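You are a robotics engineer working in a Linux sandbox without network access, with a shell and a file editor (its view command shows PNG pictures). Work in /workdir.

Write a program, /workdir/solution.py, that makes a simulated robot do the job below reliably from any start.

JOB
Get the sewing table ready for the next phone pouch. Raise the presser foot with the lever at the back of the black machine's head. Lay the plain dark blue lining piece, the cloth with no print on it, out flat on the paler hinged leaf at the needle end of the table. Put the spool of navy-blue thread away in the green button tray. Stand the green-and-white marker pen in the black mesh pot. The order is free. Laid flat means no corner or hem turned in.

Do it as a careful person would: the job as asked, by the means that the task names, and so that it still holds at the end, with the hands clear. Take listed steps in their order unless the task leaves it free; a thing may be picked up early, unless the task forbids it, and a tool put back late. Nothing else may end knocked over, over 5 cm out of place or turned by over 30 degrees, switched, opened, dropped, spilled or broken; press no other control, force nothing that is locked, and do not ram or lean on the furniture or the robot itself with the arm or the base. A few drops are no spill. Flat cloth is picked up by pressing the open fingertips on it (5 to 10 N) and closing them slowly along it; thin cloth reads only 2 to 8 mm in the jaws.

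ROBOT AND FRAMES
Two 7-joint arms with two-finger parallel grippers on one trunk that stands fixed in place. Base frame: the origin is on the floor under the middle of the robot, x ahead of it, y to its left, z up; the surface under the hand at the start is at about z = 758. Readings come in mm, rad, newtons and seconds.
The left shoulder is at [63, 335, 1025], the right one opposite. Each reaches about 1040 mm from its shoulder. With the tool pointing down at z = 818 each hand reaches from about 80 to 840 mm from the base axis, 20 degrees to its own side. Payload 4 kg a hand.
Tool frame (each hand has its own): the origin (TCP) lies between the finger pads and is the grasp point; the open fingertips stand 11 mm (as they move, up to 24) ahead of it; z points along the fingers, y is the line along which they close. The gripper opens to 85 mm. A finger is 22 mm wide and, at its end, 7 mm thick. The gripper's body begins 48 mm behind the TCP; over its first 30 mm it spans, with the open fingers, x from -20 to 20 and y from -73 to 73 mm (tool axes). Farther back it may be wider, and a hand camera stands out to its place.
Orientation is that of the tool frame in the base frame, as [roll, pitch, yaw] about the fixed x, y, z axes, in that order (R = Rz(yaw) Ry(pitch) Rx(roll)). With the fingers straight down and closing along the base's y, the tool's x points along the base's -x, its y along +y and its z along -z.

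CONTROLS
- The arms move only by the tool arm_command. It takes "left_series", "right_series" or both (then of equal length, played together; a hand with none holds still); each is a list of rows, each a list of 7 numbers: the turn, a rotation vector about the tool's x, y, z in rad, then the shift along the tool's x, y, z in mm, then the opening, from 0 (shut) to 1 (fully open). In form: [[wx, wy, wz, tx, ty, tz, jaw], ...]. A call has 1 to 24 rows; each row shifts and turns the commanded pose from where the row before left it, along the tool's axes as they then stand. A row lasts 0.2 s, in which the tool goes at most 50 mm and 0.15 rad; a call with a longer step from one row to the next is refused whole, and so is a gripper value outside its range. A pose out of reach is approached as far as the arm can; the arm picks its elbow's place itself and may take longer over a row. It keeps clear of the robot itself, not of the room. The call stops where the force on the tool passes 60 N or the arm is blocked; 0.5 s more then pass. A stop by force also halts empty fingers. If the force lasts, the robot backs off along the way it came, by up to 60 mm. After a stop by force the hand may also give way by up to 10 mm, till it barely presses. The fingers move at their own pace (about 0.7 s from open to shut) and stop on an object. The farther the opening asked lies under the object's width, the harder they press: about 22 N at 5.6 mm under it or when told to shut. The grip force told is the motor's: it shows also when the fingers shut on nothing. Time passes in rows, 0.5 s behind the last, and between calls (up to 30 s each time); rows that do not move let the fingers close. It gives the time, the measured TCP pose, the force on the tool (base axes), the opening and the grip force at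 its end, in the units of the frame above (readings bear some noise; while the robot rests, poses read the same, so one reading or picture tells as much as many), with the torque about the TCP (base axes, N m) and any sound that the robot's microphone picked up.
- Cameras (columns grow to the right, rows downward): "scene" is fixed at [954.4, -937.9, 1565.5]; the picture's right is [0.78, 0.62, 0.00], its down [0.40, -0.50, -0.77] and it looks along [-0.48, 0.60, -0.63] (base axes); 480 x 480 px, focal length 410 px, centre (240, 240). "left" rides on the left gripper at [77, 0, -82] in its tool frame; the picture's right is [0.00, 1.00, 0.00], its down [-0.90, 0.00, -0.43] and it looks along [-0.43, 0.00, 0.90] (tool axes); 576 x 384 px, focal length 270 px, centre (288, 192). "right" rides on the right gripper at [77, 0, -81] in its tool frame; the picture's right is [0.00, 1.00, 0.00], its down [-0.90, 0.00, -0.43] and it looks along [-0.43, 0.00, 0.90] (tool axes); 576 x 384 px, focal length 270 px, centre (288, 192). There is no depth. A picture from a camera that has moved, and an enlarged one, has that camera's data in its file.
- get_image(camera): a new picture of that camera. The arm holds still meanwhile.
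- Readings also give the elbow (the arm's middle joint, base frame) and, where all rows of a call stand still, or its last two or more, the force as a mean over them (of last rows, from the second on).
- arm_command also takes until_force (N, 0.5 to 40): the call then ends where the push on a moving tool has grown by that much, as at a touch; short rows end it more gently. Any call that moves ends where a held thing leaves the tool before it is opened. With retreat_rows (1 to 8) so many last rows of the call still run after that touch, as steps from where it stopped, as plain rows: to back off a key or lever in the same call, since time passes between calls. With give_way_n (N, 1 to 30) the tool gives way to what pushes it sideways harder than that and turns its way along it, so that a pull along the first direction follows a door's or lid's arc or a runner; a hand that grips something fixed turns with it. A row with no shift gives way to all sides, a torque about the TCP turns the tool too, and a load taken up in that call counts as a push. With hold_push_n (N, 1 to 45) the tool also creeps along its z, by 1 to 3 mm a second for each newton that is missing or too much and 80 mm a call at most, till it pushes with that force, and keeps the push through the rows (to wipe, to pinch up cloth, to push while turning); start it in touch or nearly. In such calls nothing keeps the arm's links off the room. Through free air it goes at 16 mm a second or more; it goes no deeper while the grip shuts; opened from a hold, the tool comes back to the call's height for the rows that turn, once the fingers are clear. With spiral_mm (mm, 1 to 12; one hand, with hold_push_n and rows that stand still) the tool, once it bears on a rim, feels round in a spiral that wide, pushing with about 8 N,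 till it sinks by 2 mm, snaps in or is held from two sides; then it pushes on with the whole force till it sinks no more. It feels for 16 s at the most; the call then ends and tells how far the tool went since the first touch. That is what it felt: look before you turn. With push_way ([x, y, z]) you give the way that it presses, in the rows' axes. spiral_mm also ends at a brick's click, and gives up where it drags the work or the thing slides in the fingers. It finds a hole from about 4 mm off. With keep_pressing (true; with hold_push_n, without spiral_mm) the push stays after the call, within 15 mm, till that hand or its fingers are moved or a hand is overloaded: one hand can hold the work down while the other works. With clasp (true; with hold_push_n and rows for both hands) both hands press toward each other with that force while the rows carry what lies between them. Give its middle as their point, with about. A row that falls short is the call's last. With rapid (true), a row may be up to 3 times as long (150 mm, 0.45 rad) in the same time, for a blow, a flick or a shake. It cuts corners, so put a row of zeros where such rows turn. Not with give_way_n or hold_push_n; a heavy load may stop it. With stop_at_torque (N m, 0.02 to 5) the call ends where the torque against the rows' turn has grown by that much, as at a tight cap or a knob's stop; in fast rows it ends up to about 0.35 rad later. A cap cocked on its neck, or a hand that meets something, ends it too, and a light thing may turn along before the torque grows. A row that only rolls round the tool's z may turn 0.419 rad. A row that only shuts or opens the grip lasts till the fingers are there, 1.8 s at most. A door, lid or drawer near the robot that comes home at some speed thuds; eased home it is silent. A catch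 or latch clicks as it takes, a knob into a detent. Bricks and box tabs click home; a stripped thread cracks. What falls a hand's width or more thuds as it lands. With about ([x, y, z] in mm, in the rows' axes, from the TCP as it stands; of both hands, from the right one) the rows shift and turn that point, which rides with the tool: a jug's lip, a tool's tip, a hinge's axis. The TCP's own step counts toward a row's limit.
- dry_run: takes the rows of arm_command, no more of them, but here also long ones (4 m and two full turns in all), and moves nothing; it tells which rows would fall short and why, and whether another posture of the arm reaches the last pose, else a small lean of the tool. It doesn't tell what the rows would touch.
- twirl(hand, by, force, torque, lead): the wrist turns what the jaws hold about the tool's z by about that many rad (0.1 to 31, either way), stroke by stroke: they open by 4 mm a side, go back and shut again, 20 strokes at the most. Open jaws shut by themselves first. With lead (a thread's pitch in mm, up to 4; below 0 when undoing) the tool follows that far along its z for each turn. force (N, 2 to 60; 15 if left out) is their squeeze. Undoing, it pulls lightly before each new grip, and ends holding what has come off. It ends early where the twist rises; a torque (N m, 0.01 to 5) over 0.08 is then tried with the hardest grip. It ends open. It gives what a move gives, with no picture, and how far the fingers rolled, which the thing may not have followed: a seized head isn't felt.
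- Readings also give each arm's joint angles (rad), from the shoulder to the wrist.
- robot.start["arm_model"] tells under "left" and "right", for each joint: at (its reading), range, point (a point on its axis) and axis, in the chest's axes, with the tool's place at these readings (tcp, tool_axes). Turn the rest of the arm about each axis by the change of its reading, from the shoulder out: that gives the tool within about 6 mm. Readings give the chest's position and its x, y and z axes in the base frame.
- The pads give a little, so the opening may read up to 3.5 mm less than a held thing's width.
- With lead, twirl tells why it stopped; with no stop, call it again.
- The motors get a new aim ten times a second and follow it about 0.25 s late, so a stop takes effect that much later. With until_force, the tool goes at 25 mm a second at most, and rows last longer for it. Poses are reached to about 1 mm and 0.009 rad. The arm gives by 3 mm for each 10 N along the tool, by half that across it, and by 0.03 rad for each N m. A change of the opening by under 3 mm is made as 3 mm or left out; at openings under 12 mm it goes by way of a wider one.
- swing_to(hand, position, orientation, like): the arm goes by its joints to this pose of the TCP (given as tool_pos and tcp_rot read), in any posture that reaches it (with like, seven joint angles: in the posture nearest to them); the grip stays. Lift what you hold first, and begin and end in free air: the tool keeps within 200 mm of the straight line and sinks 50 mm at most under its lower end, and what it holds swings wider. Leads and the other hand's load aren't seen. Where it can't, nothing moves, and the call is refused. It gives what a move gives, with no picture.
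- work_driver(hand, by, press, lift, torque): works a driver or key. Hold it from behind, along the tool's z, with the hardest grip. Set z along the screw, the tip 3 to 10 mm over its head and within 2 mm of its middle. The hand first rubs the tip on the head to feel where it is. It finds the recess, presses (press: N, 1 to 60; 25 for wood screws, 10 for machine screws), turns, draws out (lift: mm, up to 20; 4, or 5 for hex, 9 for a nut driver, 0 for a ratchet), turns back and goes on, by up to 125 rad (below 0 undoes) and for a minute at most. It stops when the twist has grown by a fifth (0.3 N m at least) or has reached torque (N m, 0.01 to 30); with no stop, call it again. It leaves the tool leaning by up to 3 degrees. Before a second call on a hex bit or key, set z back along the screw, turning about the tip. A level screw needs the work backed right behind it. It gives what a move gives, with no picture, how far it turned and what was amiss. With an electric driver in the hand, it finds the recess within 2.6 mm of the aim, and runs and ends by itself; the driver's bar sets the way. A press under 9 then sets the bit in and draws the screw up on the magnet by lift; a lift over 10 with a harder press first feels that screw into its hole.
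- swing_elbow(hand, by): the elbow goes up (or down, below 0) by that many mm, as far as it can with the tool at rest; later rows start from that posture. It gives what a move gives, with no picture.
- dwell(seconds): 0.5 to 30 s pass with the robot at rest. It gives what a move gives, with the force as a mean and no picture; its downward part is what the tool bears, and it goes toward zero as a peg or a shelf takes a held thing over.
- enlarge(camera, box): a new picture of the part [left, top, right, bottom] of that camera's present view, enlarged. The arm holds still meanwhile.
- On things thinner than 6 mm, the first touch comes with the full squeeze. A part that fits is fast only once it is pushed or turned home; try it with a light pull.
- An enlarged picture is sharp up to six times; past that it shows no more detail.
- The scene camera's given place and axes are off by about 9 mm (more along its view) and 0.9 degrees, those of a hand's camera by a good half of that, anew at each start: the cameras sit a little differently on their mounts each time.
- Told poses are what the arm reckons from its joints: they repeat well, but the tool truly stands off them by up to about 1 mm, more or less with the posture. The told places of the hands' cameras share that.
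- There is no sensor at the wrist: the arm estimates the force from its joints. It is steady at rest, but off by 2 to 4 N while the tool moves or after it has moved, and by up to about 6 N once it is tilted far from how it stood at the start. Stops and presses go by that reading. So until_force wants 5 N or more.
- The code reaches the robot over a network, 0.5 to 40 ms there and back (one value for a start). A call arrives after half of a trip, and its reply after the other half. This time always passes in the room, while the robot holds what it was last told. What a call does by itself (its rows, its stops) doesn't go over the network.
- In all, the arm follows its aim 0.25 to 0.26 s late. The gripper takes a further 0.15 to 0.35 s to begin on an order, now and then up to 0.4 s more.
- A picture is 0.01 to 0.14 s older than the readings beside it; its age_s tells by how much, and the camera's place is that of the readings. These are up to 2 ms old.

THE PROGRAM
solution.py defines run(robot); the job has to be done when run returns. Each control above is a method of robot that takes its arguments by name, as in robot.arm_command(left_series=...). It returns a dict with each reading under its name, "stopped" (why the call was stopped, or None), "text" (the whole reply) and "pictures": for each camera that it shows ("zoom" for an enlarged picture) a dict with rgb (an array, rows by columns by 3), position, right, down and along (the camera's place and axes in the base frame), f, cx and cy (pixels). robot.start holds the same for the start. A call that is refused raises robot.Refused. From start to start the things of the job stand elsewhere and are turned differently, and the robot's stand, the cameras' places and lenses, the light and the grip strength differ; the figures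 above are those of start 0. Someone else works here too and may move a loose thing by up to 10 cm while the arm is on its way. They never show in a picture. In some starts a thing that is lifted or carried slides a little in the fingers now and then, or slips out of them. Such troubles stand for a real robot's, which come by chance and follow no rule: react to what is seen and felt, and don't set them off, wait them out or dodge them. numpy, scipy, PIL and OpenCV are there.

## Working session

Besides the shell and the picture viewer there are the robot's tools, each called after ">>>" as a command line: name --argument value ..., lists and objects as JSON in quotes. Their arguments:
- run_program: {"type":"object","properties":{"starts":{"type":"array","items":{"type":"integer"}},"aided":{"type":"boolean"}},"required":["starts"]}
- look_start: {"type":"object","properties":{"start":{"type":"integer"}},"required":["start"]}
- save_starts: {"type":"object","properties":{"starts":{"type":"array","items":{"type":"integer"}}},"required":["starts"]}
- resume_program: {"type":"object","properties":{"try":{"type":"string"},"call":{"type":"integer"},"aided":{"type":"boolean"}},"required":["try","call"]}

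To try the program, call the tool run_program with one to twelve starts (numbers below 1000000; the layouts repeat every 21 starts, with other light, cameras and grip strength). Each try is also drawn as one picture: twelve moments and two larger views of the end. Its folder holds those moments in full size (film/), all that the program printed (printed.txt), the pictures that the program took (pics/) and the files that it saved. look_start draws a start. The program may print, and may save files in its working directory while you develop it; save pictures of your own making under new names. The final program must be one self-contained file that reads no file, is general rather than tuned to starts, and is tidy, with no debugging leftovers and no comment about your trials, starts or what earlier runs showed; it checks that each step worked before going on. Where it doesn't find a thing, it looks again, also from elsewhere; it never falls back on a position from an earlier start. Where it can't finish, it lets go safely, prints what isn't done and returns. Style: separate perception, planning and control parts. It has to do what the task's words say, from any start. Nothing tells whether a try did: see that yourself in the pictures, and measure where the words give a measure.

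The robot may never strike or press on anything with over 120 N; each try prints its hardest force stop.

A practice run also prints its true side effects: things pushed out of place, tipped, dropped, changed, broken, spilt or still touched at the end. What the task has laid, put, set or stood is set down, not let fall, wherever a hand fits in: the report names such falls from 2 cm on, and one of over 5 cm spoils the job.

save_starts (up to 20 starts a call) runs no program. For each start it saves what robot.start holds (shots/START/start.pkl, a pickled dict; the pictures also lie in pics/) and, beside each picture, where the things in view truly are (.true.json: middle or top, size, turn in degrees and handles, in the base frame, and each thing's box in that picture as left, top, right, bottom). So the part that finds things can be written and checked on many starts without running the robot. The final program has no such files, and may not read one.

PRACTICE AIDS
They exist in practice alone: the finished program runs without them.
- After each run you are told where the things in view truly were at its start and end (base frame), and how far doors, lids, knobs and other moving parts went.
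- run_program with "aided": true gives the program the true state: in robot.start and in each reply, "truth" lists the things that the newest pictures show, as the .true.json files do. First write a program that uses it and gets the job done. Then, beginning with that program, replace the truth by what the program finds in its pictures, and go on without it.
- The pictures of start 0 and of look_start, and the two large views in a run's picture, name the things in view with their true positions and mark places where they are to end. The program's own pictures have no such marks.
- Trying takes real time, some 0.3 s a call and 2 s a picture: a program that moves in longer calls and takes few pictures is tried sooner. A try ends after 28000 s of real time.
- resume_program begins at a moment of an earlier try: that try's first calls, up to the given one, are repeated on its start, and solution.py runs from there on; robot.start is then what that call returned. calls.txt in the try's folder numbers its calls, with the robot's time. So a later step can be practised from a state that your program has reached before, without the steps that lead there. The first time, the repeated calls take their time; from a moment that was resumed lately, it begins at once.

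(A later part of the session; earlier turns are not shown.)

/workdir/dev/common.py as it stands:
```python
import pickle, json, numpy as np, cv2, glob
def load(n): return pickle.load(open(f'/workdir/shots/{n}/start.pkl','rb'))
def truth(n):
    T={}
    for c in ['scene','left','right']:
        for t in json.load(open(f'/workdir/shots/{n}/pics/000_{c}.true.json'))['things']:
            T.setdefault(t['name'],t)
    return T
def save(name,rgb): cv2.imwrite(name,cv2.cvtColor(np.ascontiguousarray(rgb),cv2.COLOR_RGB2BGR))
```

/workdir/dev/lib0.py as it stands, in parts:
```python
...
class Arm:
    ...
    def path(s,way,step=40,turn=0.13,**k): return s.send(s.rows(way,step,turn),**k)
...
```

>>> run_program --starts '[2,5,7,10,14,16,15,20]' --aided true

```text
start 2: the program ran to its end; ended at 181 s after 94 calls; force stops 0; side effects: none; picture: runs/010_start2/film.png
truly, at the start (base frame, mm): presser foot lever middle [399.0, -147.0, 839.0], turned to -0.0 degrees (shut 0.0, open 80.0); quilted lining piece middle [788.0, -528.0, 759.0], its own corners [[884.0, -609.0, 758.0], [892.0, -461.0, 758.0], [694.0, -450.0, 759.0], [687.0, -598.0, 759.0]], 100% lying open; table leaf top top [480.0, -550.0, 758.0], turned 90.0 degrees; navy thread spool middle [450.0, 68.0, 968.0], turned 90.0 degrees; button tray middle [859.0, 61.0, 771.0], turned -129.0 degrees; marker pen middle [430.0, -320.0, 767.0], turned 90.0 degrees; pen pot middle [769.0, -292.0, 807.0], turned -106.0 degrees; winder spindle middle [462.0, 108.0, 950.0], turned to 0.0 degrees (shut 0.0, open 360.0); foot pressure screw middle [433.0, -146.0, 956.0], turned to 0.0 degrees (shut -180.0, open 180.0); bobbin winder lever middle [419.0, 112.0, 954.0], turned to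 0.0 degrees (shut 0.0, open 50.0); hand wheel middle [450.0, 169.0, 903.0], turned to -0.0 degrees (shut 0.0, open 360.0); needle bar middle [446.0, -149.0, 865.0], slid to 7.7 (shut -3.0, open 29.0); hand crank middle [450.0, 248.0, 956.0], turned to -0.0 degrees (shut 0.0, open 360.0); thread tension dial middle [431.0, -172.0, 861.0], turned to 0.0 degrees (shut -120.0, open 120.0); presser foot middle [434.0, -150.0, 816.0], slid to -0.0 (shut 0.0, open 10.0); slide plate middle [450.0, -194.0, 759.0], slid to 0.0 (shut 0.0, open 52.0)
truly, at the end (base frame, mm): presser foot lever middle [380.0, -147.0, 882.0], turned to 80.0 degrees (shut 0.0, open 80.0); quilted lining piece middle [481.0, -547.0, 759.0], its own corners [[580.0, -624.0, 758.0], [582.0, -475.0, 758.0], [384.0, -472.0, 759.0], [383.0, -621.0, 759.0]], 100% lying open; table leaf top top [480.0, -550.0, 758.0], turned 90.0 degrees; navy thread spool middle [858.0, 61.0, 787.0], turned 98.0 degrees; button tray middle [859.0, 61.0, 771.0], turned -129.0 degrees; marker pen middle [774.0, -291.0, 830.0], turned -14.0 degrees; pen pot middle [769.0, -292.0, 807.0], turned -106.0 degrees; hand crank middle [450.0, 248.0, 956.0], turned to -0.0 degrees (shut 0.0, open 360.0); pink thread spool middle [345.0, 480.0, 779.0], turned 90.0 degrees; hand wheel middle [450.0, 169.0, 903.0], turned to -0.0 degrees (shut 0.0, open 360.0); white thread spool middle [372.0, 544.0, 779.0], turned 90.0 degrees; empty bobbin middle [420.0, 485.0, 764.0], turned 90.0 degrees; bobbin winder lever middle [419.0, 112.0, 954.0], turned to 0.0 degrees (shut 0.0, open 50.0); black thread spool middle [329.0, 574.0, 779.0], turned 90.0 degrees; winder spindle middle [462.0, 108.0, 950.0], turned to 0.0 degrees (shut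 0.0, open 360.0); stray button middle [495.0, 450.0, 760.0], turned 100.0 degrees
truly, parts that move: presser foot lever turns from 0 (shut) to 80 (open) degrees: -0 at the start, -0 to 80 on the way, 80 at the end; winder spindle turns from 0 (shut) to 360 (open) degrees: 0 at the start, 0 to 0 on the way, 0 at the end; foot pressure screw turns from -180 (shut) to 180 (open) degrees: 0 at the start, 0 to 0 on the way, 0 at the end; bobbin winder lever turns from 0 (shut) to 50 (open) degrees: 0 at the start, 0 to 0 on the way, 0 at the end; hand wheel turns from 0 (shut) to 360 (open) degrees: -0 at the start, -0 to -0 on the way, -0 at the end; needle bar slides from -3 (shut) to 29 (open) mm: 7.7 at the start, 7.7 to 7.7 on the way, 7.7 at the end; hand crank turns from 0 (shut) to 360 (open) degrees: -0 at the start, -0 to -0 on the way, -0 at the end; thread tension dial turns from -120 (shut) to 120 (open) degrees: 0 at the start, 0 to 0 on the way, 0 at the end

start 5: the program ran to its end; ended at 193 s after 97 calls; force stops 0; side effects: none; picture: runs/010_start5/film.png
truly, at the start (base frame, mm): presser foot lever middle [449.0, -97.0, 839.0], turned to -0.0 degrees (shut 0.0, open 80.0); quilted lining piece middle [838.0, -479.0, 759.0], its own corners [[934.0, -559.0, 758.0], [942.0, -411.0, 758.0], [744.0, -400.0, 759.0], [737.0, -549.0, 759.0]], 100% lying open; table leaf top top [530.0, -500.0, 758.0], turned 90.0 degrees; navy thread spool middle [500.0, 118.0, 968.0], turned 90.0 degrees; button tray middle [852.0, -81.0, 771.0], turned -155.0 degrees; marker pen middle [480.0, -270.0, 767.0], turned 90.0 degrees; pen pot middle [796.0, -224.0, 807.0], turned 148.0 degrees; foot pressure screw middle [482.0, -96.0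, 956.0], turned to 0.0 degrees (shut -180.0, open 180.0); bobbin winder lever middle [469.0, 162.0, 954.0], turned to 0.0 degrees (shut 0.0, open 50.0); thread take-up lever middle [500.0, -113.0, 920.0], slid to -0.0 (shut -35.0, open 12.0); winder spindle middle [512.0, 158.0, 950.0], turned to 0.0 degrees (shut 0.0, open 360.0); needle bar middle [496.0, -99.0, 865.0], slid to 7.7 (shut -3.0, open 29.0); thread tension dial middle [481.0, -122.0, 861.0], turned to 0.0 degrees (shut -120.0, open 120.0); hand wheel middle [500.0, 219.0, 903.0], turned to -0.0 degrees (shut 0.0, open 360.0); presser foot middle [484.0, -100.0, 816.0], slid to -0.0 (shut 0.0, open 10.0); hand crank middle [500.0, 298.0, 956.0], turned to -0.0 degrees (shut 0.0, open 360.0)
truly, at the end (base frame, mm): presser foot lever middle [430.0, -97.0, 882.0], turned to 80.0 degrees (shut 0.0, open 80.0); quilted lining piece middle [530.0, -499.0, 759.0], its own corners [[626.0, -581.0, 758.0], [635.0, -433.0, 758.0], [437.0, -420.0, 759.0], [428.0, -568.0, 759.0]], 100% lying open; table leaf top top [530.0, -500.0, 758.0], turned 90.0 degrees; navy thread spool middle [852.0, -81.0, 787.0], turned 62.0 degrees; button tray middle [852.0, -81.0, 771.0], turned -155.0 degrees; marker pen middle [794.0, -224.0, 830.0], turned 8.0 degrees; pen pot middle [796.0, -224.0, 807.0], turned 148.0 degrees; hand crank middle [500.0, 298.0, 956.0], turned to -0.0 degrees (shut 0.0, open 360.0); hand wheel middle [500.0, 219.0, 903.0], turned to -0.0 degrees (shut 0.0, open 360.0); bobbin winder lever middle [469.0, 162.0, 954.0], turned to 0.0 degrees (shut 0.0, open 50.0); pink thread spool middle [395.0, 530.0, 779.0], turned 90.0 degrees; white thread spool middle [422.0, 594.0, 779.0], turned 90.0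 degrees; cloth snippet middle [381.0, 350.0, 760.0], its own corners [[386.0, 341.0, 758.0], [383.0, 363.0, 758.0], [375.0, 363.0, 760.0], [376.0, 338.0, 762.0]], 100% lying open; black thread spool middle [379.0, 624.0, 779.0], turned 90.0 degrees; stray button middle [545.0, 500.0, 760.0], turned 100.0 degrees; yellow thread spool middle [406.0, 692.0, 779.0], turned 90.0 degrees
truly, parts that move: presser foot lever turns from 0 (shut) to 80 (open) degrees: -0 at the start, -0 to 80 on the way, 80 at the end; foot pressure screw turns from -180 (shut) to 180 (open) degrees: 0 at the start, 0 to 0 on the way, 0 at the end; bobbin winder lever turns from 0 (shut) to 50 (open) degrees: 0 at the start, 0 to 0 on the way, 0 at the end; thread take-up lever slides from -35 (shut) to 12 (open) mm: -0 at the start, -0 to -0 on the way, -0 at the end; winder spindle turns from 0 (shut) to 360 (open) degrees: 0 at the start, 0 to 0 on the way, 0 at the end; needle bar slides from -3 (shut) to 29 (open) mm: 7.7 at the start, 7.7 to 7.7 on the way, 7.7 at the end; thread tension dial turns from -120 (shut) to 120 (open) degrees: 0 at the start, 0 to 0 on the way, 0 at the end; hand wheel turns from 0 (shut) to 360 (open) degrees: -0 at the start, -0 to -0 on the way, -0 at the end

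start 7: the program ran to its end; ended at 175 s after 88 calls; force stops 0; side effects: none; picture: runs/010_start7/film.png
truly, at the start (base frame, mm): presser foot lever middle [449.0, -197.0, 839.0], turned to -0.0 degrees (shut 0.0, open 80.0); quilted lining piece middle [838.0, -578.0, 759.0], its own corners [[934.0, -659.0, 758.0], [942.0, -511.0, 758.0], [744.0, -500.0, 759.0], [737.0, -648.0, 759.0]], 100% lying open; table leaf top top [530.0, -600.0, 758.0], turned 90.0 degrees; navy thread spool middle [500.0, 18.0, 968.0], turned 90.0 degrees; button tray middle [789.0, 31.0, 771.0], turned 150.0 degrees; marker pen middle [480.0, -370.0, 767.0], turned 90.0 degrees; pen pot middle [672.0, -219.0, 807.0], turned -165.0 degrees; bobbin winder lever middle [469.0, 62.0, 954.0], turned to 0.0 degrees (shut 0.0, open 50.0); winder spindle middle [512.0, 58.0, 950.0], turned to 0.0 degrees (shut 0.0, open 360.0); foot pressure screw middle [483.0, -196.0, 956.0], turned to 0.0 degrees (shut -180.0, open 180.0); hand wheel middle [500.0, 119.0, 903.0], turned to -0.0 degrees (shut 0.0, open 360.0); hand crank middle [500.0, 198.0, 956.0], turned to -0.0 degrees (shut 0.0, open 360.0); stitch length lever middle [552.0, 56.0, 829.0], turned to 22.0 degrees (shut 30.0, open -28.0); needle bar middle [496.0, -199.0, 865.0], slid to 7.7 (shut -3.0, open 29.0); thread tension dial middle [481.0, -222.0, 861.0], turned to 0.0 degrees (shut -120.0, open 120.0); presser foot middle [484.0, -200.0, 816.0], slid to -0.0 (shut 0.0, open 10.0)
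truly, at the end (base frame, mm): presser foot lever middle [430.0, -197.0, 882.0], turned to 80.0 degrees (shut 0.0, open 80.0); quilted lining piece middle [528.0, -600.0, 759.0], its own corners [[625.0, -680.0, 758.0], [632.0, -532.0, 758.0], [435.0, -521.0, 759.0], [427.0, -670.0, 759.0]], 100% lying open; table leaf top top [530.0, -600.0, 758.0], turned 90.0 degrees; navy thread spool middle [579.0, -145.0, 773.0], turned 142.0 degrees; button tray middle [789.0, 31.0, 771.0], turned 150.0 degrees; marker pen middle [670.0, -221.0, 830.0], turned 57.0 degrees; pen pot middle [672.0, -219.0, 807.0], turned -165.0 degrees; hand crank middle [500.0, 198.0, 956.0], turned to -0.0 degrees (shut 0.0, open 360.0); pink thread spool middle [395.0, 430.0, 779.0], turned 90.0 degrees; hand wheel middle [500.0, 119.0, 903.0], turned to -0.0 degrees (shut 0.0, open 360.0); table leaf middle [529.0, -551.0, 749.0], turned to -0.0 degrees (shut 0.0, open 119.0); cloth snippet middle [381.0, 250.0, 760.0], its own corners [[386.0, 241.0, 758.0], [383.0, 263.0, 758.0], [375.0, 264.0, 760.0], [376.0, 238.0, 762.0]], 100% lying open; bobbin winder lever middle [469.0, 62.0, 954.0], turned to 0.0 degrees (shut 0.0, open 50.0)
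truly, parts that move: presser foot lever turns from 0 (shut) to 80 (open) degrees: -0 at the start, -0 to 80 on the way, 80 at the end; bobbin winder lever turns from 0 (shut) to 50 (open) degrees: 0 at the start, 0 to 0 on the way, 0 at the end; winder spindle turns from 0 (shut) to 360 (open) degrees: 0 at the start, 0 to 0 on the way, 0 at the end; foot pressure screw turns from -180 (shut) to 180 (open) degrees: 0 at the start, 0 to 0 on the way, 0 at the end; hand wheel turns from 0 (shut) to 360 (open) degrees: -0 at the start, -0 to -0 on the way, -0 at the end; hand crank turns from 0 (shut) to 360 (open) degrees: -0 at the start, -0 to -0 on the way, -0 at the end; stitch length lever turns from 30 (shut) to -28 (open) degrees: 22 at the start, 22 to 22 on the way, 22 at the end; needle bar slides from -3 (shut) to 29 (open) mm: 7.7 at the start, 7.7 to 7.7 on the way, 7.7 at the end
put_spool_away the left arm was stopped: stopped in row 11 (left hand): the held thing left the tool; the commanded pose is now the measured one

start 10: the program ran to its end; ended at 174 s after 91 calls; force stops 0; side effects: none; picture: runs/010_start10/film.png
truly, at the start (base frame, mm): presser foot lever middle [399.0, -147.0, 839.0], turned to -0.0 degrees (shut 0.0, open 80.0); quilted lining piece middle [788.0, -529.0, 759.0], its own corners [[884.0, -609.0, 758.0], [892.0, -461.0, 758.0], [694.0, -450.0, 759.0], [687.0, -599.0, 759.0]], 100% lying open; table leaf top top [480.0, -550.0, 758.0], turned 90.0 degrees; navy thread spool middle [450.0, 68.0, 968.0], turned 90.0 degrees; button tray middle [712.0, 2.0, 771.0], turned -88.0 degrees; marker pen middle [430.0, -320.0, 767.0], turned 90.0 degrees; pen pot middle [806.0, -394.0, 807.0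], turned -55.0 degrees; winder spindle middle [462.0, 108.0, 950.0], turned to 0.0 degrees (shut 0.0, open 360.0); bobbin winder lever middle [419.0, 112.0, 954.0], turned to 0.0 degrees (shut 0.0, open 50.0); foot pressure screw middle [432.0, -146.0, 956.0], turned to 0.0 degrees (shut -180.0, open 180.0); thread take-up lever middle [450.0, -163.0, 920.0], slid to -0.0 (shut -35.0, open 12.0); hand wheel middle [450.0, 169.0, 903.0], turned to -0.0 degrees (shut 0.0, open 360.0); needle bar middle [446.0, -149.0, 865.0], slid to 7.7 (shut -3.0, open 29.0); hand crank middle [450.0, 248.0, 956.0], turned to -0.0 degrees (shut 0.0, open 360.0); thread tension dial middle [431.0, -172.0, 861.0], turned to 0.0 degrees (shut -120.0, open 120.0); stitch length lever middle [502.0, 106.0, 829.0], turned to 22.0 degrees (shut 30.0, open -28.0)
truly, at the end (base frame, mm): presser foot lever middle [380.0, -147.0, 882.0], turned to 80.0 degrees (shut 0.0, open 80.0); quilted lining piece middle [479.0, -548.0, 759.0], its own corners [[575.0, -629.0, 758.0], [583.0, -481.0, 758.0], [385.0, -470.0, 759.0], [377.0, -618.0, 759.0]], 100% lying open; table leaf top top [480.0, -550.0, 758.0], turned 90.0 degrees; navy thread spool middle [712.0, 2.0, 787.0], turned 128.0 degrees; button tray middle [712.0, 2.0, 771.0], turned -88.0 degrees; marker pen middle [804.0, -395.0, 830.0], turned 11.0 degrees; pen pot middle [806.0, -394.0, 807.0], turned -55.0 degrees; hand crank middle [450.0, 248.0, 956.0], turned to -0.0 degrees (shut 0.0, open 360.0); hand wheel middle [450.0, 169.0, 903.0], turned to -0.0 degrees (shut 0.0, open 360.0); bobbin winder lever middle [419.0, 112.0, 954.0], turned to 0.0 degrees (shut 0.0, open 50.0); winder spindle middle [462.0, 108.0, 950.0],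 turned to 0.0 degrees (shut 0.0, open 360.0); stray button middle [495.0, 450.0, 760.0], turned 100.0 degrees; cloth snippet middle [331.0, 300.0, 760.0], its own corners [[336.0, 291.0, 758.0], [333.0, 313.0, 758.0], [325.0, 313.0, 760.0], [326.0, 288.0, 762.0]], 100% lying open; table leaf middle [479.0, -501.0, 749.0], turned to -0.0 degrees (shut 0.0, open 119.0)
truly, parts that move: presser foot lever turns from 0 (shut) to 80 (open) degrees: -0 at the start, -0 to 80 on the way, 80 at the end; winder spindle turns from 0 (shut) to 360 (open) degrees: 0 at the start, 0 to 0 on the way, 0 at the end; bobbin winder lever turns from 0 (shut) to 50 (open) degrees: 0 at the start, 0 to 0 on the way, 0 at the end; foot pressure screw turns from -180 (shut) to 180 (open) degrees: 0 at the start, 0 to 0 on the way, 0 at the end; thread take-up lever slides from -35 (shut) to 12 (open) mm: -0 at the start, -0 to -0 on the way, -0 at the end; hand wheel turns from 0 (shut) to 360 (open) degrees: -0 at the start, -0 to -0 on the way, -0 at the end; needle bar slides from -3 (shut) to 29 (open) mm: 7.7 at the start, 7.7 to 7.7 on the way, 7.7 at the end; hand crank turns from 0 (shut) to 360 (open) degrees: -0 at the start, -0 to -0 on the way, -0 at the end

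start 14: the program ran to its end; ended at 197 s after 98 calls; force stops 0; side effects: none; picture: runs/010_start14/film.png
truly, at the start (base frame, mm): presser foot lever middle [349.0, -147.0, 839.0], turned to -0.0 degrees (shut 0.0, open 80.0); quilted lining piece middle [738.0, -529.0, 759.0], its own corners [[834.0, -609.0, 758.0], [842.0, -461.0, 758.0], [644.0, -450.0, 759.0], [637.0, -599.0, 759.0]], 100% lying open; table leaf top top [430.0, -550.0, 758.0], turned 90.0 degrees; navy thread spool middle [400.0, 68.0, 968.0], turned 90.0 degrees; button tray middle [766.0, -135.0, 771.0], turned 88.0 degrees; marker pen middle [380.0, -320.0, 767.0], turned 90.0 degrees; pen pot middle [550.0, -34.0, 807.0], turned -63.0 degrees; foot pressure screw middle [382.0, -146.0, 956.0], turned to 0.0 degrees (shut -180.0, open 180.0); thread take-up lever middle [400.0, -163.0, 920.0], slid to -0.0 (shut -35.0, open 12.0); bobbin winder lever middle [369.0, 112.0, 954.0], turned to 0.0 degrees (shut 0.0, open 50.0); winder spindle middle [412.0, 108.0, 950.0], turned to 0.0 degrees (shut 0.0, open 360.0); needle bar middle [396.0, -149.0, 865.0], slid to 7.7 (shut -3.0, open 29.0); thread tension dial middle [381.0, -172.0, 861.0], turned to 0.0 degrees (shut -120.0, open 120.0); hand wheel middle [400.0, 169.0, 903.0], turned to -0.0 degrees (shut 0.0, open 360.0); presser foot middle [384.0, -150.0, 816.0], slid to -0.0 (shut 0.0, open 10.0); hand crank middle [400.0, 248.0, 956.0], turned to -0.0 degrees (shut 0.0, open 360.0)
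truly, at the end (base frame, mm): presser foot lever middle [330.0, -147.0, 882.0], turned to 80.0 degrees (shut 0.0, open 80.0); quilted lining piece middle [430.0, -549.0, 759.0], its own corners [[526.0, -630.0, 758.0], [534.0, -482.0, 758.0], [336.0, -471.0, 759.0], [328.0, -619.0, 759.0]], 100% lying open; table leaf top top [430.0, -550.0, 758.0], turned 90.0 degrees; navy thread spool middle [767.0, -136.0, 787.0], turned 55.0 degrees; button tray middle [766.0, -135.0, 771.0], turned 88.0 degrees; marker pen middle [550.0, -36.0, 830.0], turned 164.0 degrees; pen pot middle [550.0, -34.0, 807.0], turned -63.0 degrees; hand crank middle [400.0, 248.0, 956.0], turned to -0.0 degrees (shut 0.0, open 360.0); hand wheel middle [400.0, 169.0, 903.0], turned to -0.0 degrees (shut 0.0, open 360.0); pink thread spool middle [295.0, 480.0, 779.0], turned 90.0 degrees; white thread spool middle [322.0, 544.0, 779.0], turned 90.0 degrees; bobbin winder lever middle [369.0, 112.0, 954.0], turned to 0.0 degrees (shut 0.0, open 50.0); winder spindle middle [412.0, 108.0, 950.0], turned to 0.0 degrees (shut 0.0, open 360.0); black thread spool middle [279.0, 574.0, 779.0], turned 90.0 degrees; pencil middle [445.0, 550.0, 762.0], turned 93.0 degrees; table leaf middle [429.0, -501.0, 749.0], turned to -0.0 degrees (shut 0.0, open 119.0)
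truly, parts that move: presser foot lever turns from 0 (shut) to 80 (open) degrees: -0 at the start, -0 to 80 on the way, 80 at the end; foot pressure screw turns from -180 (shut) to 180 (open) degrees: 0 at the start, 0 to 0 on the way, 0 at the end; thread take-up lever slides from -35 (shut) to 12 (open) mm: -0 at the start, -0 to -0 on the way, -0 at the end; bobbin winder lever turns from 0 (shut) to 50 (open) degrees: 0 at the start, 0 to 0 on the way, 0 at the end; winder spindle turns from 0 (shut) to 360 (open) degrees: 0 at the start, 0 to 0 on the way, 0 at the end; needle bar slides from -3 (shut) to 29 (open) mm: 7.7 at the start, 7.7 to 7.7 on the way, 7.7 at the end; thread tension dial turns from -120 (shut) to 120 (open) degrees: 0 at the start, 0 to 0 on the way, 0 at the end; hand wheel turns from 0 (shut) to 360 (open) degrees: -0 at the start, -0 to -0 on the way, -0 at the end

start 16: the program ran to its end; ended at 176 s after 92 calls; force stops 0; side effects: none; picture: runs/010_start16/film.png
truly, at the start (base frame, mm): presser foot lever middle [449.0, -97.0, 839.0], turned to -0.0 degrees (shut 0.0, open 80.0); quilted lining piece middle [838.0, -478.0, 759.0], its own corners [[934.0, -559.0, 758.0], [942.0, -411.0, 758.0], [744.0, -400.0, 759.0], [737.0, -548.0, 759.0]], 100% lying open; table leaf top top [530.0, -500.0, 758.0], turned 90.0 degrees; navy thread spool middle [500.0, 118.0, 968.0], turned 90.0 degrees; button tray middle [816.0, 183.0, 771.0], turned -99.0 degrees; marker pen middle [480.0, -270.0, 767.0], turned 90.0 degrees; pen pot middle [685.0, -101.0, 807.0], turned 10.0 degrees; foot pressure screw middle [483.0, -96.0, 956.0], turned to 0.0 degrees (shut -180.0, open 180.0); bobbin winder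 lever middle [468.0, 162.0, 954.0], turned to 0.0 degrees (shut 0.0, open 50.0); winder spindle middle [512.0, 158.0, 950.0], turned to 0.0 degrees (shut 0.0, open 360.0); thread take-up lever middle [500.0, -113.0, 920.0], slid to -0.0 (shut -35.0, open 12.0); needle bar middle [496.0, -99.0, 865.0], slid to 7.7 (shut -3.0, open 29.0); thread tension dial middle [481.0, -122.0, 861.0], turned to 0.0 degrees (shut -120.0, open 120.0); hand wheel middle [500.0, 219.0, 903.0], turned to -0.0 degrees (shut 0.0, open 360.0); presser foot middle [484.0, -100.0, 816.0], slid to -0.0 (shut 0.0, open 10.0); hand crank middle [500.0, 298.0, 956.0], turned to -0.0 degrees (shut 0.0, open 360.0)
truly, at the end (base frame, mm): presser foot lever middle [430.0, -97.0, 882.0], turned to 80.0 degrees (shut 0.0, open 80.0); quilted lining piece middle [529.0, -501.0, 759.0], its own corners [[624.0, -582.0, 758.0], [633.0, -434.0, 758.0], [436.0, -421.0, 759.0], [427.0, -570.0, 759.0]], 100% lying open; table leaf top top [530.0, -500.0, 758.0], turned 90.0 degrees; navy thread spool middle [817.0, 181.0, 787.0], turned 137.0 degrees; button tray middle [816.0, 183.0, 771.0], turned -99.0 degrees; marker pen middle [684.0, -102.0, 830.0], turned 30.0 degrees; pen pot middle [685.0, -101.0, 807.0], turned 10.0 degrees; hand crank middle [500.0, 298.0, 956.0], turned to -0.0 degrees (shut 0.0, open 360.0); hand wheel middle [500.0, 219.0, 903.0], turned to -0.0 degrees (shut 0.0, open 360.0); bobbin winder lever middle [468.0, 162.0, 954.0], turned to 0.0 degrees (shut 0.0, open 50.0); pink thread spool middle [395.0, 530.0, 779.0], turned 90.0 degrees; white thread spool middle [422.0, 594.0, 779.0], turned 90.0 degrees; cloth snippet middle [381.0, 350.0, 760.0], its own corners [[385.0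, 341.0, 758.0], [383.0, 363.0, 758.0], [375.0, 364.0, 760.0], [375.0, 338.0, 762.0]], 100% lying open; black thread spool middle [379.0, 624.0, 779.0], turned 90.0 degrees; stray button middle [545.0, 500.0, 760.0], turned 100.0 degrees; yellow thread spool middle [406.0, 692.0, 779.0], turned 90.0 degrees
truly, parts that move: presser foot lever turns from 0 (shut) to 80 (open) degrees: -0 at the start, -0 to 80 on the way, 80 at the end; foot pressure screw turns from -180 (shut) to 180 (open) degrees: 0 at the start, 0 to 0 on the way, 0 at the end; bobbin winder lever turns from 0 (shut) to 50 (open) degrees: 0 at the start, 0 to 0 on the way, 0 at the end; winder spindle turns from 0 (shut) to 360 (open) degrees: 0 at the start, 0 to 0 on the way, 0 at the end; thread take-up lever slides from -35 (shut) to 12 (open) mm: -0 at the start, -0 to -0 on the way, -0 at the end; needle bar slides from -3 (shut) to 29 (open) mm: 7.7 at the start, 7.7 to 7.7 on the way, 7.7 at the end; thread tension dial turns from -120 (shut) to 120 (open) degrees: 0 at the start, 0 to 0 on the way, 0 at the end; hand wheel turns from 0 (shut) to 360 (open) degrees: -0 at the start, -0 to -0 on the way, -0 at the end

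start 15: the program ran to its end; ended at 188 s after 93 calls; force stops 0; side effects: none; picture: runs/010_start15/film.png
truly, at the start (base frame, mm): presser foot lever middle [449.0, -197.0, 839.0], turned to -0.0 degrees (shut 0.0, open 80.0); quilted lining piece middle [838.0, -578.0, 759.0], its own corners [[934.0, -659.0, 758.0], [942.0, -511.0, 758.0], [744.0, -500.0, 759.0], [737.0, -648.0, 759.0]], 100% lying open; table leaf top top [530.0, -600.0, 758.0], turned 90.0 degrees; navy thread spool middle [500.0, 18.0, 968.0], turned 90.0 degrees; button tray middle [783.0, -95.0, 771.0], turned -16.0 degrees; marker pen middle [480.0, -370.0, 767.0], turned 90.0 degrees; pen pot middle [944.0, -279.0, 807.0], turned -22.0 degrees; bobbin winder lever middle [469.0, 62.0, 954.0], turned to 0.0 degrees (shut 0.0, open 50.0); winder spindle middle [512.0, 58.0, 950.0], turned to 0.0 degrees (shut 0.0, open 360.0); foot pressure screw middle [483.0, -196.0, 956.0], turned to 0.0 degrees (shut -180.0, open 180.0); hand wheel middle [500.0, 119.0, 903.0], turned to -0.0 degrees (shut 0.0, open 360.0); hand crank middle [500.0, 198.0, 956.0], turned to -0.0 degrees (shut 0.0, open 360.0); needle bar middle [496.0, -199.0, 865.0], slid to 7.7 (shut -3.0, open 29.0); thread tension dial middle [481.0, -222.0, 861.0], turned to 0.0 degrees (shut -120.0, open 120.0); presser foot middle [484.0, -200.0, 816.0], slid to -0.0 (shut 0.0, open 10.0); slide plate middle [500.0, -244.0, 759.0], slid to 0.0 (shut 0.0, open 52.0)
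truly, at the end (base frame, mm): presser foot lever middle [430.0, -197.0, 882.0], turned to 80.0 degrees (shut 0.0, open 80.0); quilted lining piece middle [530.0, -600.0, 759.0], its own corners [[626.0, -680.0, 758.0], [633.0, -532.0, 758.0], [436.0, -521.0, 759.0], [428.0, -670.0, 759.0]], 100% lying open; table leaf top top [530.0, -600.0, 758.0], turned 90.0 degrees; navy thread spool middle [784.0, -94.0, 787.0], turned 69.0 degrees; button tray middle [783.0, -95.0, 771.0], turned -16.0 degrees; marker pen middle [943.0, -278.0, 830.0], turned 7.0 degrees; pen pot middle [944.0, -279.0, 807.0], turned -22.0 degrees; hand crank middle [500.0, 198.0, 956.0], turned to -0.0 degrees (shut 0.0, open 360.0); pink thread spool middle [395.0, 430.0, 779.0], turned 90.0 degrees; white thread spool middle [422.0, 494.0, 779.0], turned 90.0 degrees; black thread spool middle [379.0, 524.0, 779.0], turned 90.0 degrees; empty bobbin middle [470.0, 435.0, 764.0], turned 90.0 degrees; yellow thread spool middle [406.0, 592.0, 779.0], turned 90.0 degrees; pink bobbin middle [488.0, 483.0, 764.0], turned 90.0 degrees; white bobbin middle [452.0, 552.0, 764.0], turned 90.0 degrees; pencil middle [545.0, 500.0, 762.0], turned 93.0 degrees
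truly, parts that move: presser foot lever turns from 0 (shut) to 80 (open) degrees: -0 at the start, -0 to 80 on the way, 80 at the end; bobbin winder lever turns from 0 (shut) to 50 (open) degrees: 0 at the start, 0 to 0 on the way, 0 at the end; winder spindle turns from 0 (shut) to 360 (open) degrees: 0 at the start, 0 to 0 on the way, 0 at the end; foot pressure screw turns from -180 (shut) to 180 (open) degrees: 0 at the start, 0 to 0 on the way, 0 at the end; hand wheel turns from 0 (shut) to 360 (open) degrees: -0 at the start, -0 to -0 on the way, -0 at the end; hand crank turns from 0 (shut) to 360 (open) degrees: -0 at the start, -0 to -0 on the way, -0 at the end; needle bar slides from -3 (shut) to 29 (open) mm: 7.7 at the start, 7.7 to 7.7 on the way, 7.7 at the end; thread tension dial turns from -120 (shut) to 120 (open) degrees: 0 at the start, 0 to 0 on the way, 0 at the end

start 20: the program ran to its end; ended at 202 s after 97 calls; force stops 0; side effects: none; picture: runs/010_start20/film.png
truly, at the start (base frame, mm): presser foot lever middle [399.0, -197.0, 839.0], turned to -0.0 degrees (shut 0.0, open 80.0); quilted lining piece middle [788.0, -579.0, 759.0], its own corners [[884.0, -659.0, 758.0], [892.0, -511.0, 758.0], [694.0, -500.0, 759.0], [687.0, -649.0, 759.0]], 100% lying open; table leaf top top [480.0, -600.0, 758.0], turned 90.0 degrees; navy thread spool middle [450.0, 18.0, 968.0], turned 90.0 degrees; button tray middle [802.0, -208.0, 771.0], turned -61.0 degrees; marker pen middle [430.0, -370.0, 767.0], turned 90.0 degrees; pen pot middle [806.0, -392.0, 807.0], turned 32.0 degrees; winder spindle middle [462.0, 58.0, 950.0], turned to 0.0 degrees (shut 0.0, open 360.0); bobbin winder lever middle [419.0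, 62.0, 954.0], turned to 0.0 degrees (shut 0.0, open 50.0); foot pressure screw middle [432.0, -196.0, 956.0], turned to 0.0 degrees (shut -180.0, open 180.0); hand wheel middle [450.0, 119.0, 903.0], turned to -0.0 degrees (shut 0.0, open 360.0); hand crank middle [450.0, 198.0, 956.0], turned to -0.0 degrees (shut 0.0, open 360.0); needle bar middle [446.0, -199.0, 865.0], slid to 7.7 (shut -3.0, open 29.0); thread tension dial middle [431.0, -222.0, 861.0], turned to 0.0 degrees (shut -120.0, open 120.0); presser foot middle [434.0, -200.0, 816.0], slid to -0.0 (shut 0.0, open 10.0); slide plate middle [450.0, -244.0, 759.0], slid to 0.0 (shut 0.0, open 52.0)
truly, at the end (base frame, mm): presser foot lever middle [380.0, -197.0, 882.0], turned to 80.0 degrees (shut 0.0, open 80.0); quilted lining piece middle [480.0, -596.0, 759.0], its own corners [[578.0, -674.0, 758.0], [582.0, -526.0, 758.0], [385.0, -520.0, 759.0], [381.0, -668.0, 759.0]], 100% lying open; table leaf top top [480.0, -600.0, 758.0], turned 90.0 degrees; navy thread spool middle [804.0, -207.0, 787.0], turned 58.0 degrees; button tray middle [802.0, -208.0, 771.0], turned -61.0 degrees; marker pen middle [804.0, -393.0, 829.0], turned -11.0 degrees; pen pot middle [806.0, -392.0, 807.0], turned 32.0 degrees; hand crank middle [450.0, 198.0, 956.0], turned to -0.0 degrees (shut 0.0, open 360.0); stray button middle [495.0, 400.0, 760.0], turned 100.0 degrees; table leaf middle [479.0, -551.0, 749.0], turned to -0.0 degrees (shut 0.0, open 119.0); hand wheel middle [450.0, 119.0, 903.0], turned to -0.0 degrees (shut 0.0, open 360.0); bobbin winder lever middle [419.0, 62.0, 954.0], turned to 0.0 degrees (shut 0.0, open 50.0); cloth snippet middle [331.0, 250.0, 760.0], its own corners [[336.0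, 241.0, 758.0], [333.0, 263.0, 758.0], [325.0, 263.0, 760.0], [326.0, 238.0, 762.0]], 100% lying open; winder spindle middle [462.0, 58.0, 950.0], turned to 0.0 degrees (shut 0.0, open 360.0)
truly, parts that move: presser foot lever turns from 0 (shut) to 80 (open) degrees: -0 at the start, -0 to 80 on the way, 80 at the end; winder spindle turns from 0 (shut) to 360 (open) degrees: 0 at the start, 0 to 0 on the way, 0 at the end; bobbin winder lever turns from 0 (shut) to 50 (open) degrees: 0 at the start, 0 to 0 on the way, 0 at the end; foot pressure screw turns from -180 (shut) to 180 (open) degrees: 0 at the start, 0 to 0 on the way, 0 at the end; hand wheel turns from 0 (shut) to 360 (open) degrees: -0 at the start, -0 to -0 on the way, -0 at the end; hand crank turns from 0 (shut) to 360 (open) degrees: -0 at the start, -0 to -0 on the way, -0 at the end; needle bar slides from -3 (shut) to 29 (open) mm: 7.7 at the start, 7.7 to 7.7 on the way, 7.7 at the end; thread tension dial turns from -120 (shut) to 120 (open) degrees: 0 at the start, 0 to 0 on the way, 0 at the end
```

```bash
cd /workdir; cat > dev/trouble.py <<'E'
import pickle,sys,glob,numpy as np
from scipy.spatial.transform import Rotation as Rot
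for d in sys.argv[1:]:
    m=pickle.load(open(d+'/meta.pkl','rb'));S=m['state'];out=[]
    for a,b in zip(S,S[1:]):
        for k in b[5]:
            if k not in a[5]: continue
            ca,cb=np.array(a[5][k]['centre']),np.array(b[5][k]['centre'])
            near=a[1]==b[1] and np.linalg.norm(ca-a[2])<(110 if 'lin' in k else 70) and (a[4]<33 or 'lin' in k) and k in('marker pen','navy thread spool','quilted lining piece')
            if near and 'lin' not in k:
                la,lb=[Rot.from_euler('xyz',s[3]).inv().apply(c-s[2]) for s,c in((a,ca),(b,cb))]
                if np.linalg.norm(la-lb)>2.5: out.append(f"#{b[0]} {k.split()[-1]} in hand {la.round()}->{lb.round()} at {np.round(b[2])} tilt {b[5][k]['tilt']} w {b[4]}")
            elif not near and np.linalg.norm(ca-cb)>4: out.append(f"#{b[0]} {k} moved {ca}->{cb} tcp {np.round(a[2])}->{np.round(b[2])}")
    print(d.split('/')[-1],*out,sep='\n   ' if out else ' ')
E
python3 dev/trouble.py runs/009* runs/010*; sed -E 's/ q \[[^]]*\]//' runs/010_start7/log.txt | grep -A3 "pick/go l" | tail -6 | cut -c1-260; grep -n -i "left the" runs/010_start7/calls.txt | cut -c1-400
```

```text
009_start0
009_start12
010_start10
010_start14
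010_start15
010_start16
010_start2
   #65 pen in hand [-30.  -0.  41.]->[-29.  -1.  43.] at [ 429. -367.  847.] tilt 4 w 16.8
   #75 pen in hand [-31.  -1.  45.]->[-28.   2.  50.] at [ 748. -294.  879.] tilt 88 w 34.7
   #76 marker pen moved [ 777. -294.  830.]->[ 771. -294.  830.] tcp [ 748. -294.  879.]->[ 678. -298.  918.]
   #79 marker pen moved [ 771. -294.  830.]->[ 772. -290.  830.] tcp [ 678. -298.  918.]->[ 347. -406.  960.]
010_start20
   #78 pen in hand [-30.  -0.  40.]->[-30.   2.  40.] at [ 785. -390.  876.] tilt 90 w 34.7
010_start5
010_start7
   #42 spool in hand [-4.  1. 14.]->[-108.  181.  183.] at [668.  18. 984.] tilt 88 w 11.8
38 put_spool_away/pick/feel l t90 [498, 20, 983] F [-1, -1, -2] w 45.9  
39 put_spool_away/pick/set_jaws l t92 [498, 21, 983] F [0, -1, -2] w 27.4  
40 put_spool_away/pick/go l t95 [497, 20, 1043] F [1, 1, -3] w 26.6   |spool ((499, 18, 1029), 0, 87.0)
42 put_spool_away/set_down/bring/travel/go l t97 [668, 18, 984] F [0, 0, -2] w 11.8 stopped in row 11 (left hand): the held thing left the tool; the commanded pose is now the heard: thud  |spool ((580, -144, 774), 88, 142.0)
43 view/picture get_image 
44 view/picture get_image 
```

```bash
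cd /workdir; cat > dev/data.py <<'E'
import pickle,json,glob,numpy as np,cv2,sys
sys.path.insert(0,'/workdir')
np.set_printoptions(precision=2,suppress=True,linewidth=200)
def pic(f):
    j=json.load(open(f[:-4]+'.json'));p={k:np.array(j[k]) if isinstance(j[k],list) else j[k] for k in j}
    p['rgb']=cv2.cvtColor(cv2.imread(f),cv2.COLOR_BGR2RGB);return p
def run(d):
    m=pickle.load(open(d+'/meta.pkl','rb'));fs=[f for f in sorted(glob.glob(d+'/pics/*.png')) if '000_' not in f]
    T0={t['name']:t for t in m['start'].get('truth',[]) or []}
    out=[dict(n=0,hand=h,tag='survey',width=85.,truth=T0,pic=pic(f'{d}/pics/000_{h}.png'),file=f'{d}/pics/000_{h}.png') for h in('left','right')]
    assert len(fs)==len(m['pics']),(len(fs),len(m['pics']))
    for f,e in zip(fs,m['pics']): out.append(dict(e,pic=pic(f),file=f))
    return out
def save(name,rgb): cv2.imwrite(name,cv2.cvtColor(np.ascontiguousarray(rgb),cv2.COLOR_RGB2BGR))
def sheet(ims,cols,name='/workdir/dev/m.png'):
    H=max(i.shape[0] for i in ims);W=max(i.shape[1] for i in ims);o=np.zeros((H*((len(ims)+cols-1)//cols),W*cols,3),np.uint8)
    for k,i in enumerate(ims):
        if i.ndim==2: i=np.dstack([i]*3)
        o[k//cols*H:k//cols*H+i.shape[0],k%cols*W:k%cols*W+i.shape[1]]=i
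    save(name,o)
E
cat runs/010_start7/pics/000_left.json | head -c 600; cat > /tmp/c.py <<'E'
import sys; sys.path.insert(0,'/workdir/dev')
from data import *
from common import load,truth
def samp(p,X):
    Y=(np.array(X,float)-p['position'])@np.array([p['right'],p['down'],p['along']]).T;u,v=(Y[:2]/Y[2]*p['f']+[p['cx'],p['cy']]).astype(int)
    if 3<u<570 and 3<v<380 and Y[2]>0 and (v<220 or 215<u<360 and v<340): return np.median(p['rgb'][v-2:v+3,u-2:u+3].reshape(-1,3),0)
D={}
for n in range(40):
    s=load(n);T=truth(n);M=np.array(T['table leaf top']['top'])+[-30,550,0]
    for h in('left','right'):
        p=s['pictures'][h]
        for k,X in dict(wood=M+[230,-280,0],wood2=M+[-90,-330,0],leaf=M+[30,-550,0],leaf2=M+[100,-450,0],cloth=M+[338,-528,0],floor=M+[-250,-550,0]).items():
            c=samp(p,X)
            if c is not None: D.setdefault(k,[]).append(c)
for k,v in D.items():
    v=np.array(v)+8;L=np.log(v)
    print(k,len(v),'G',np.percentile(v[:,1]-8,[0,10,50,90,100]),'r',np.percentile(L[:,0]-L[:,1],[0,10,50,90,100]),'b',np.percentile(L[:,2]-L[:,1],[0,10,50,90,100]))
ims=[]
for d in sorted(glob.glob('/workdir/runs/010*')):
    R=run(d)
    for e in R:
        if 'put_spool_away/inspect' in e['tag']: ims.append(e['pic']['rgb'][40:260,150:430])
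        if 'stand_pen/inspect' in e['tag']: ims.append(e['pic']['rgb'][10:230,150:430])
    if '7' in d[-2:]: ims+= [cv2.resize(e['pic']['rgb'],(280,187),interpolation=cv2.INTER_AREA) for e in R if e['n']==43]
sheet(ims,4)
E
python3 /tmp/c.py
```

```text
{"position": [383.9, -15.9, 1225.0], "right": [-0.0009, 1.0, -0.0017], "down": [0.9038, 0.0015, 0.428], "along": [0.428, -0.0011, -0.9038], "f": 269.7, "cx": 288.0, "cy": 192.0, "age_s": 0.019}wood2 80 G [ 65.   74.   89.5 109.2 134. ] r [0.36 0.42 0.47 0.52 0.59] b [-0.57 -0.53 -0.49 -0.42 -0.38]
leaf2 76 G [ 81.   98.5 127.  161.5 174. ] r [0.12 0.18 0.22 0.28 0.36] b [-0.48 -0.43 -0.37 -0.31 -0.26]
leaf 51 G [ 90. 100. 122. 153. 158.] r [0.09 0.17 0.22 0.27 0.32] b [-0.43 -0.41 -0.35 -0.3  -0.27]
cloth 34 G [32.  42.3 51.  71.7 85. ] r [-0.66 -0.64 -0.54 -0.43 -0.4 ] b [0.74 0.75 0.8  0.85 0.86]
wood 34 G [ 52.   66.   81.5 101.7 128. ] r [0.37 0.4  0.47 0.53 0.56] b [-0.56 -0.52 -0.43 -0.36 -0.32]
floor 28 G [129.  141.  153.  193.6 204. ] r [-0.08 -0.01  0.03  0.08  0.09] b [-0.21 -0.19 -0.15 -0.12 -0.08]
```

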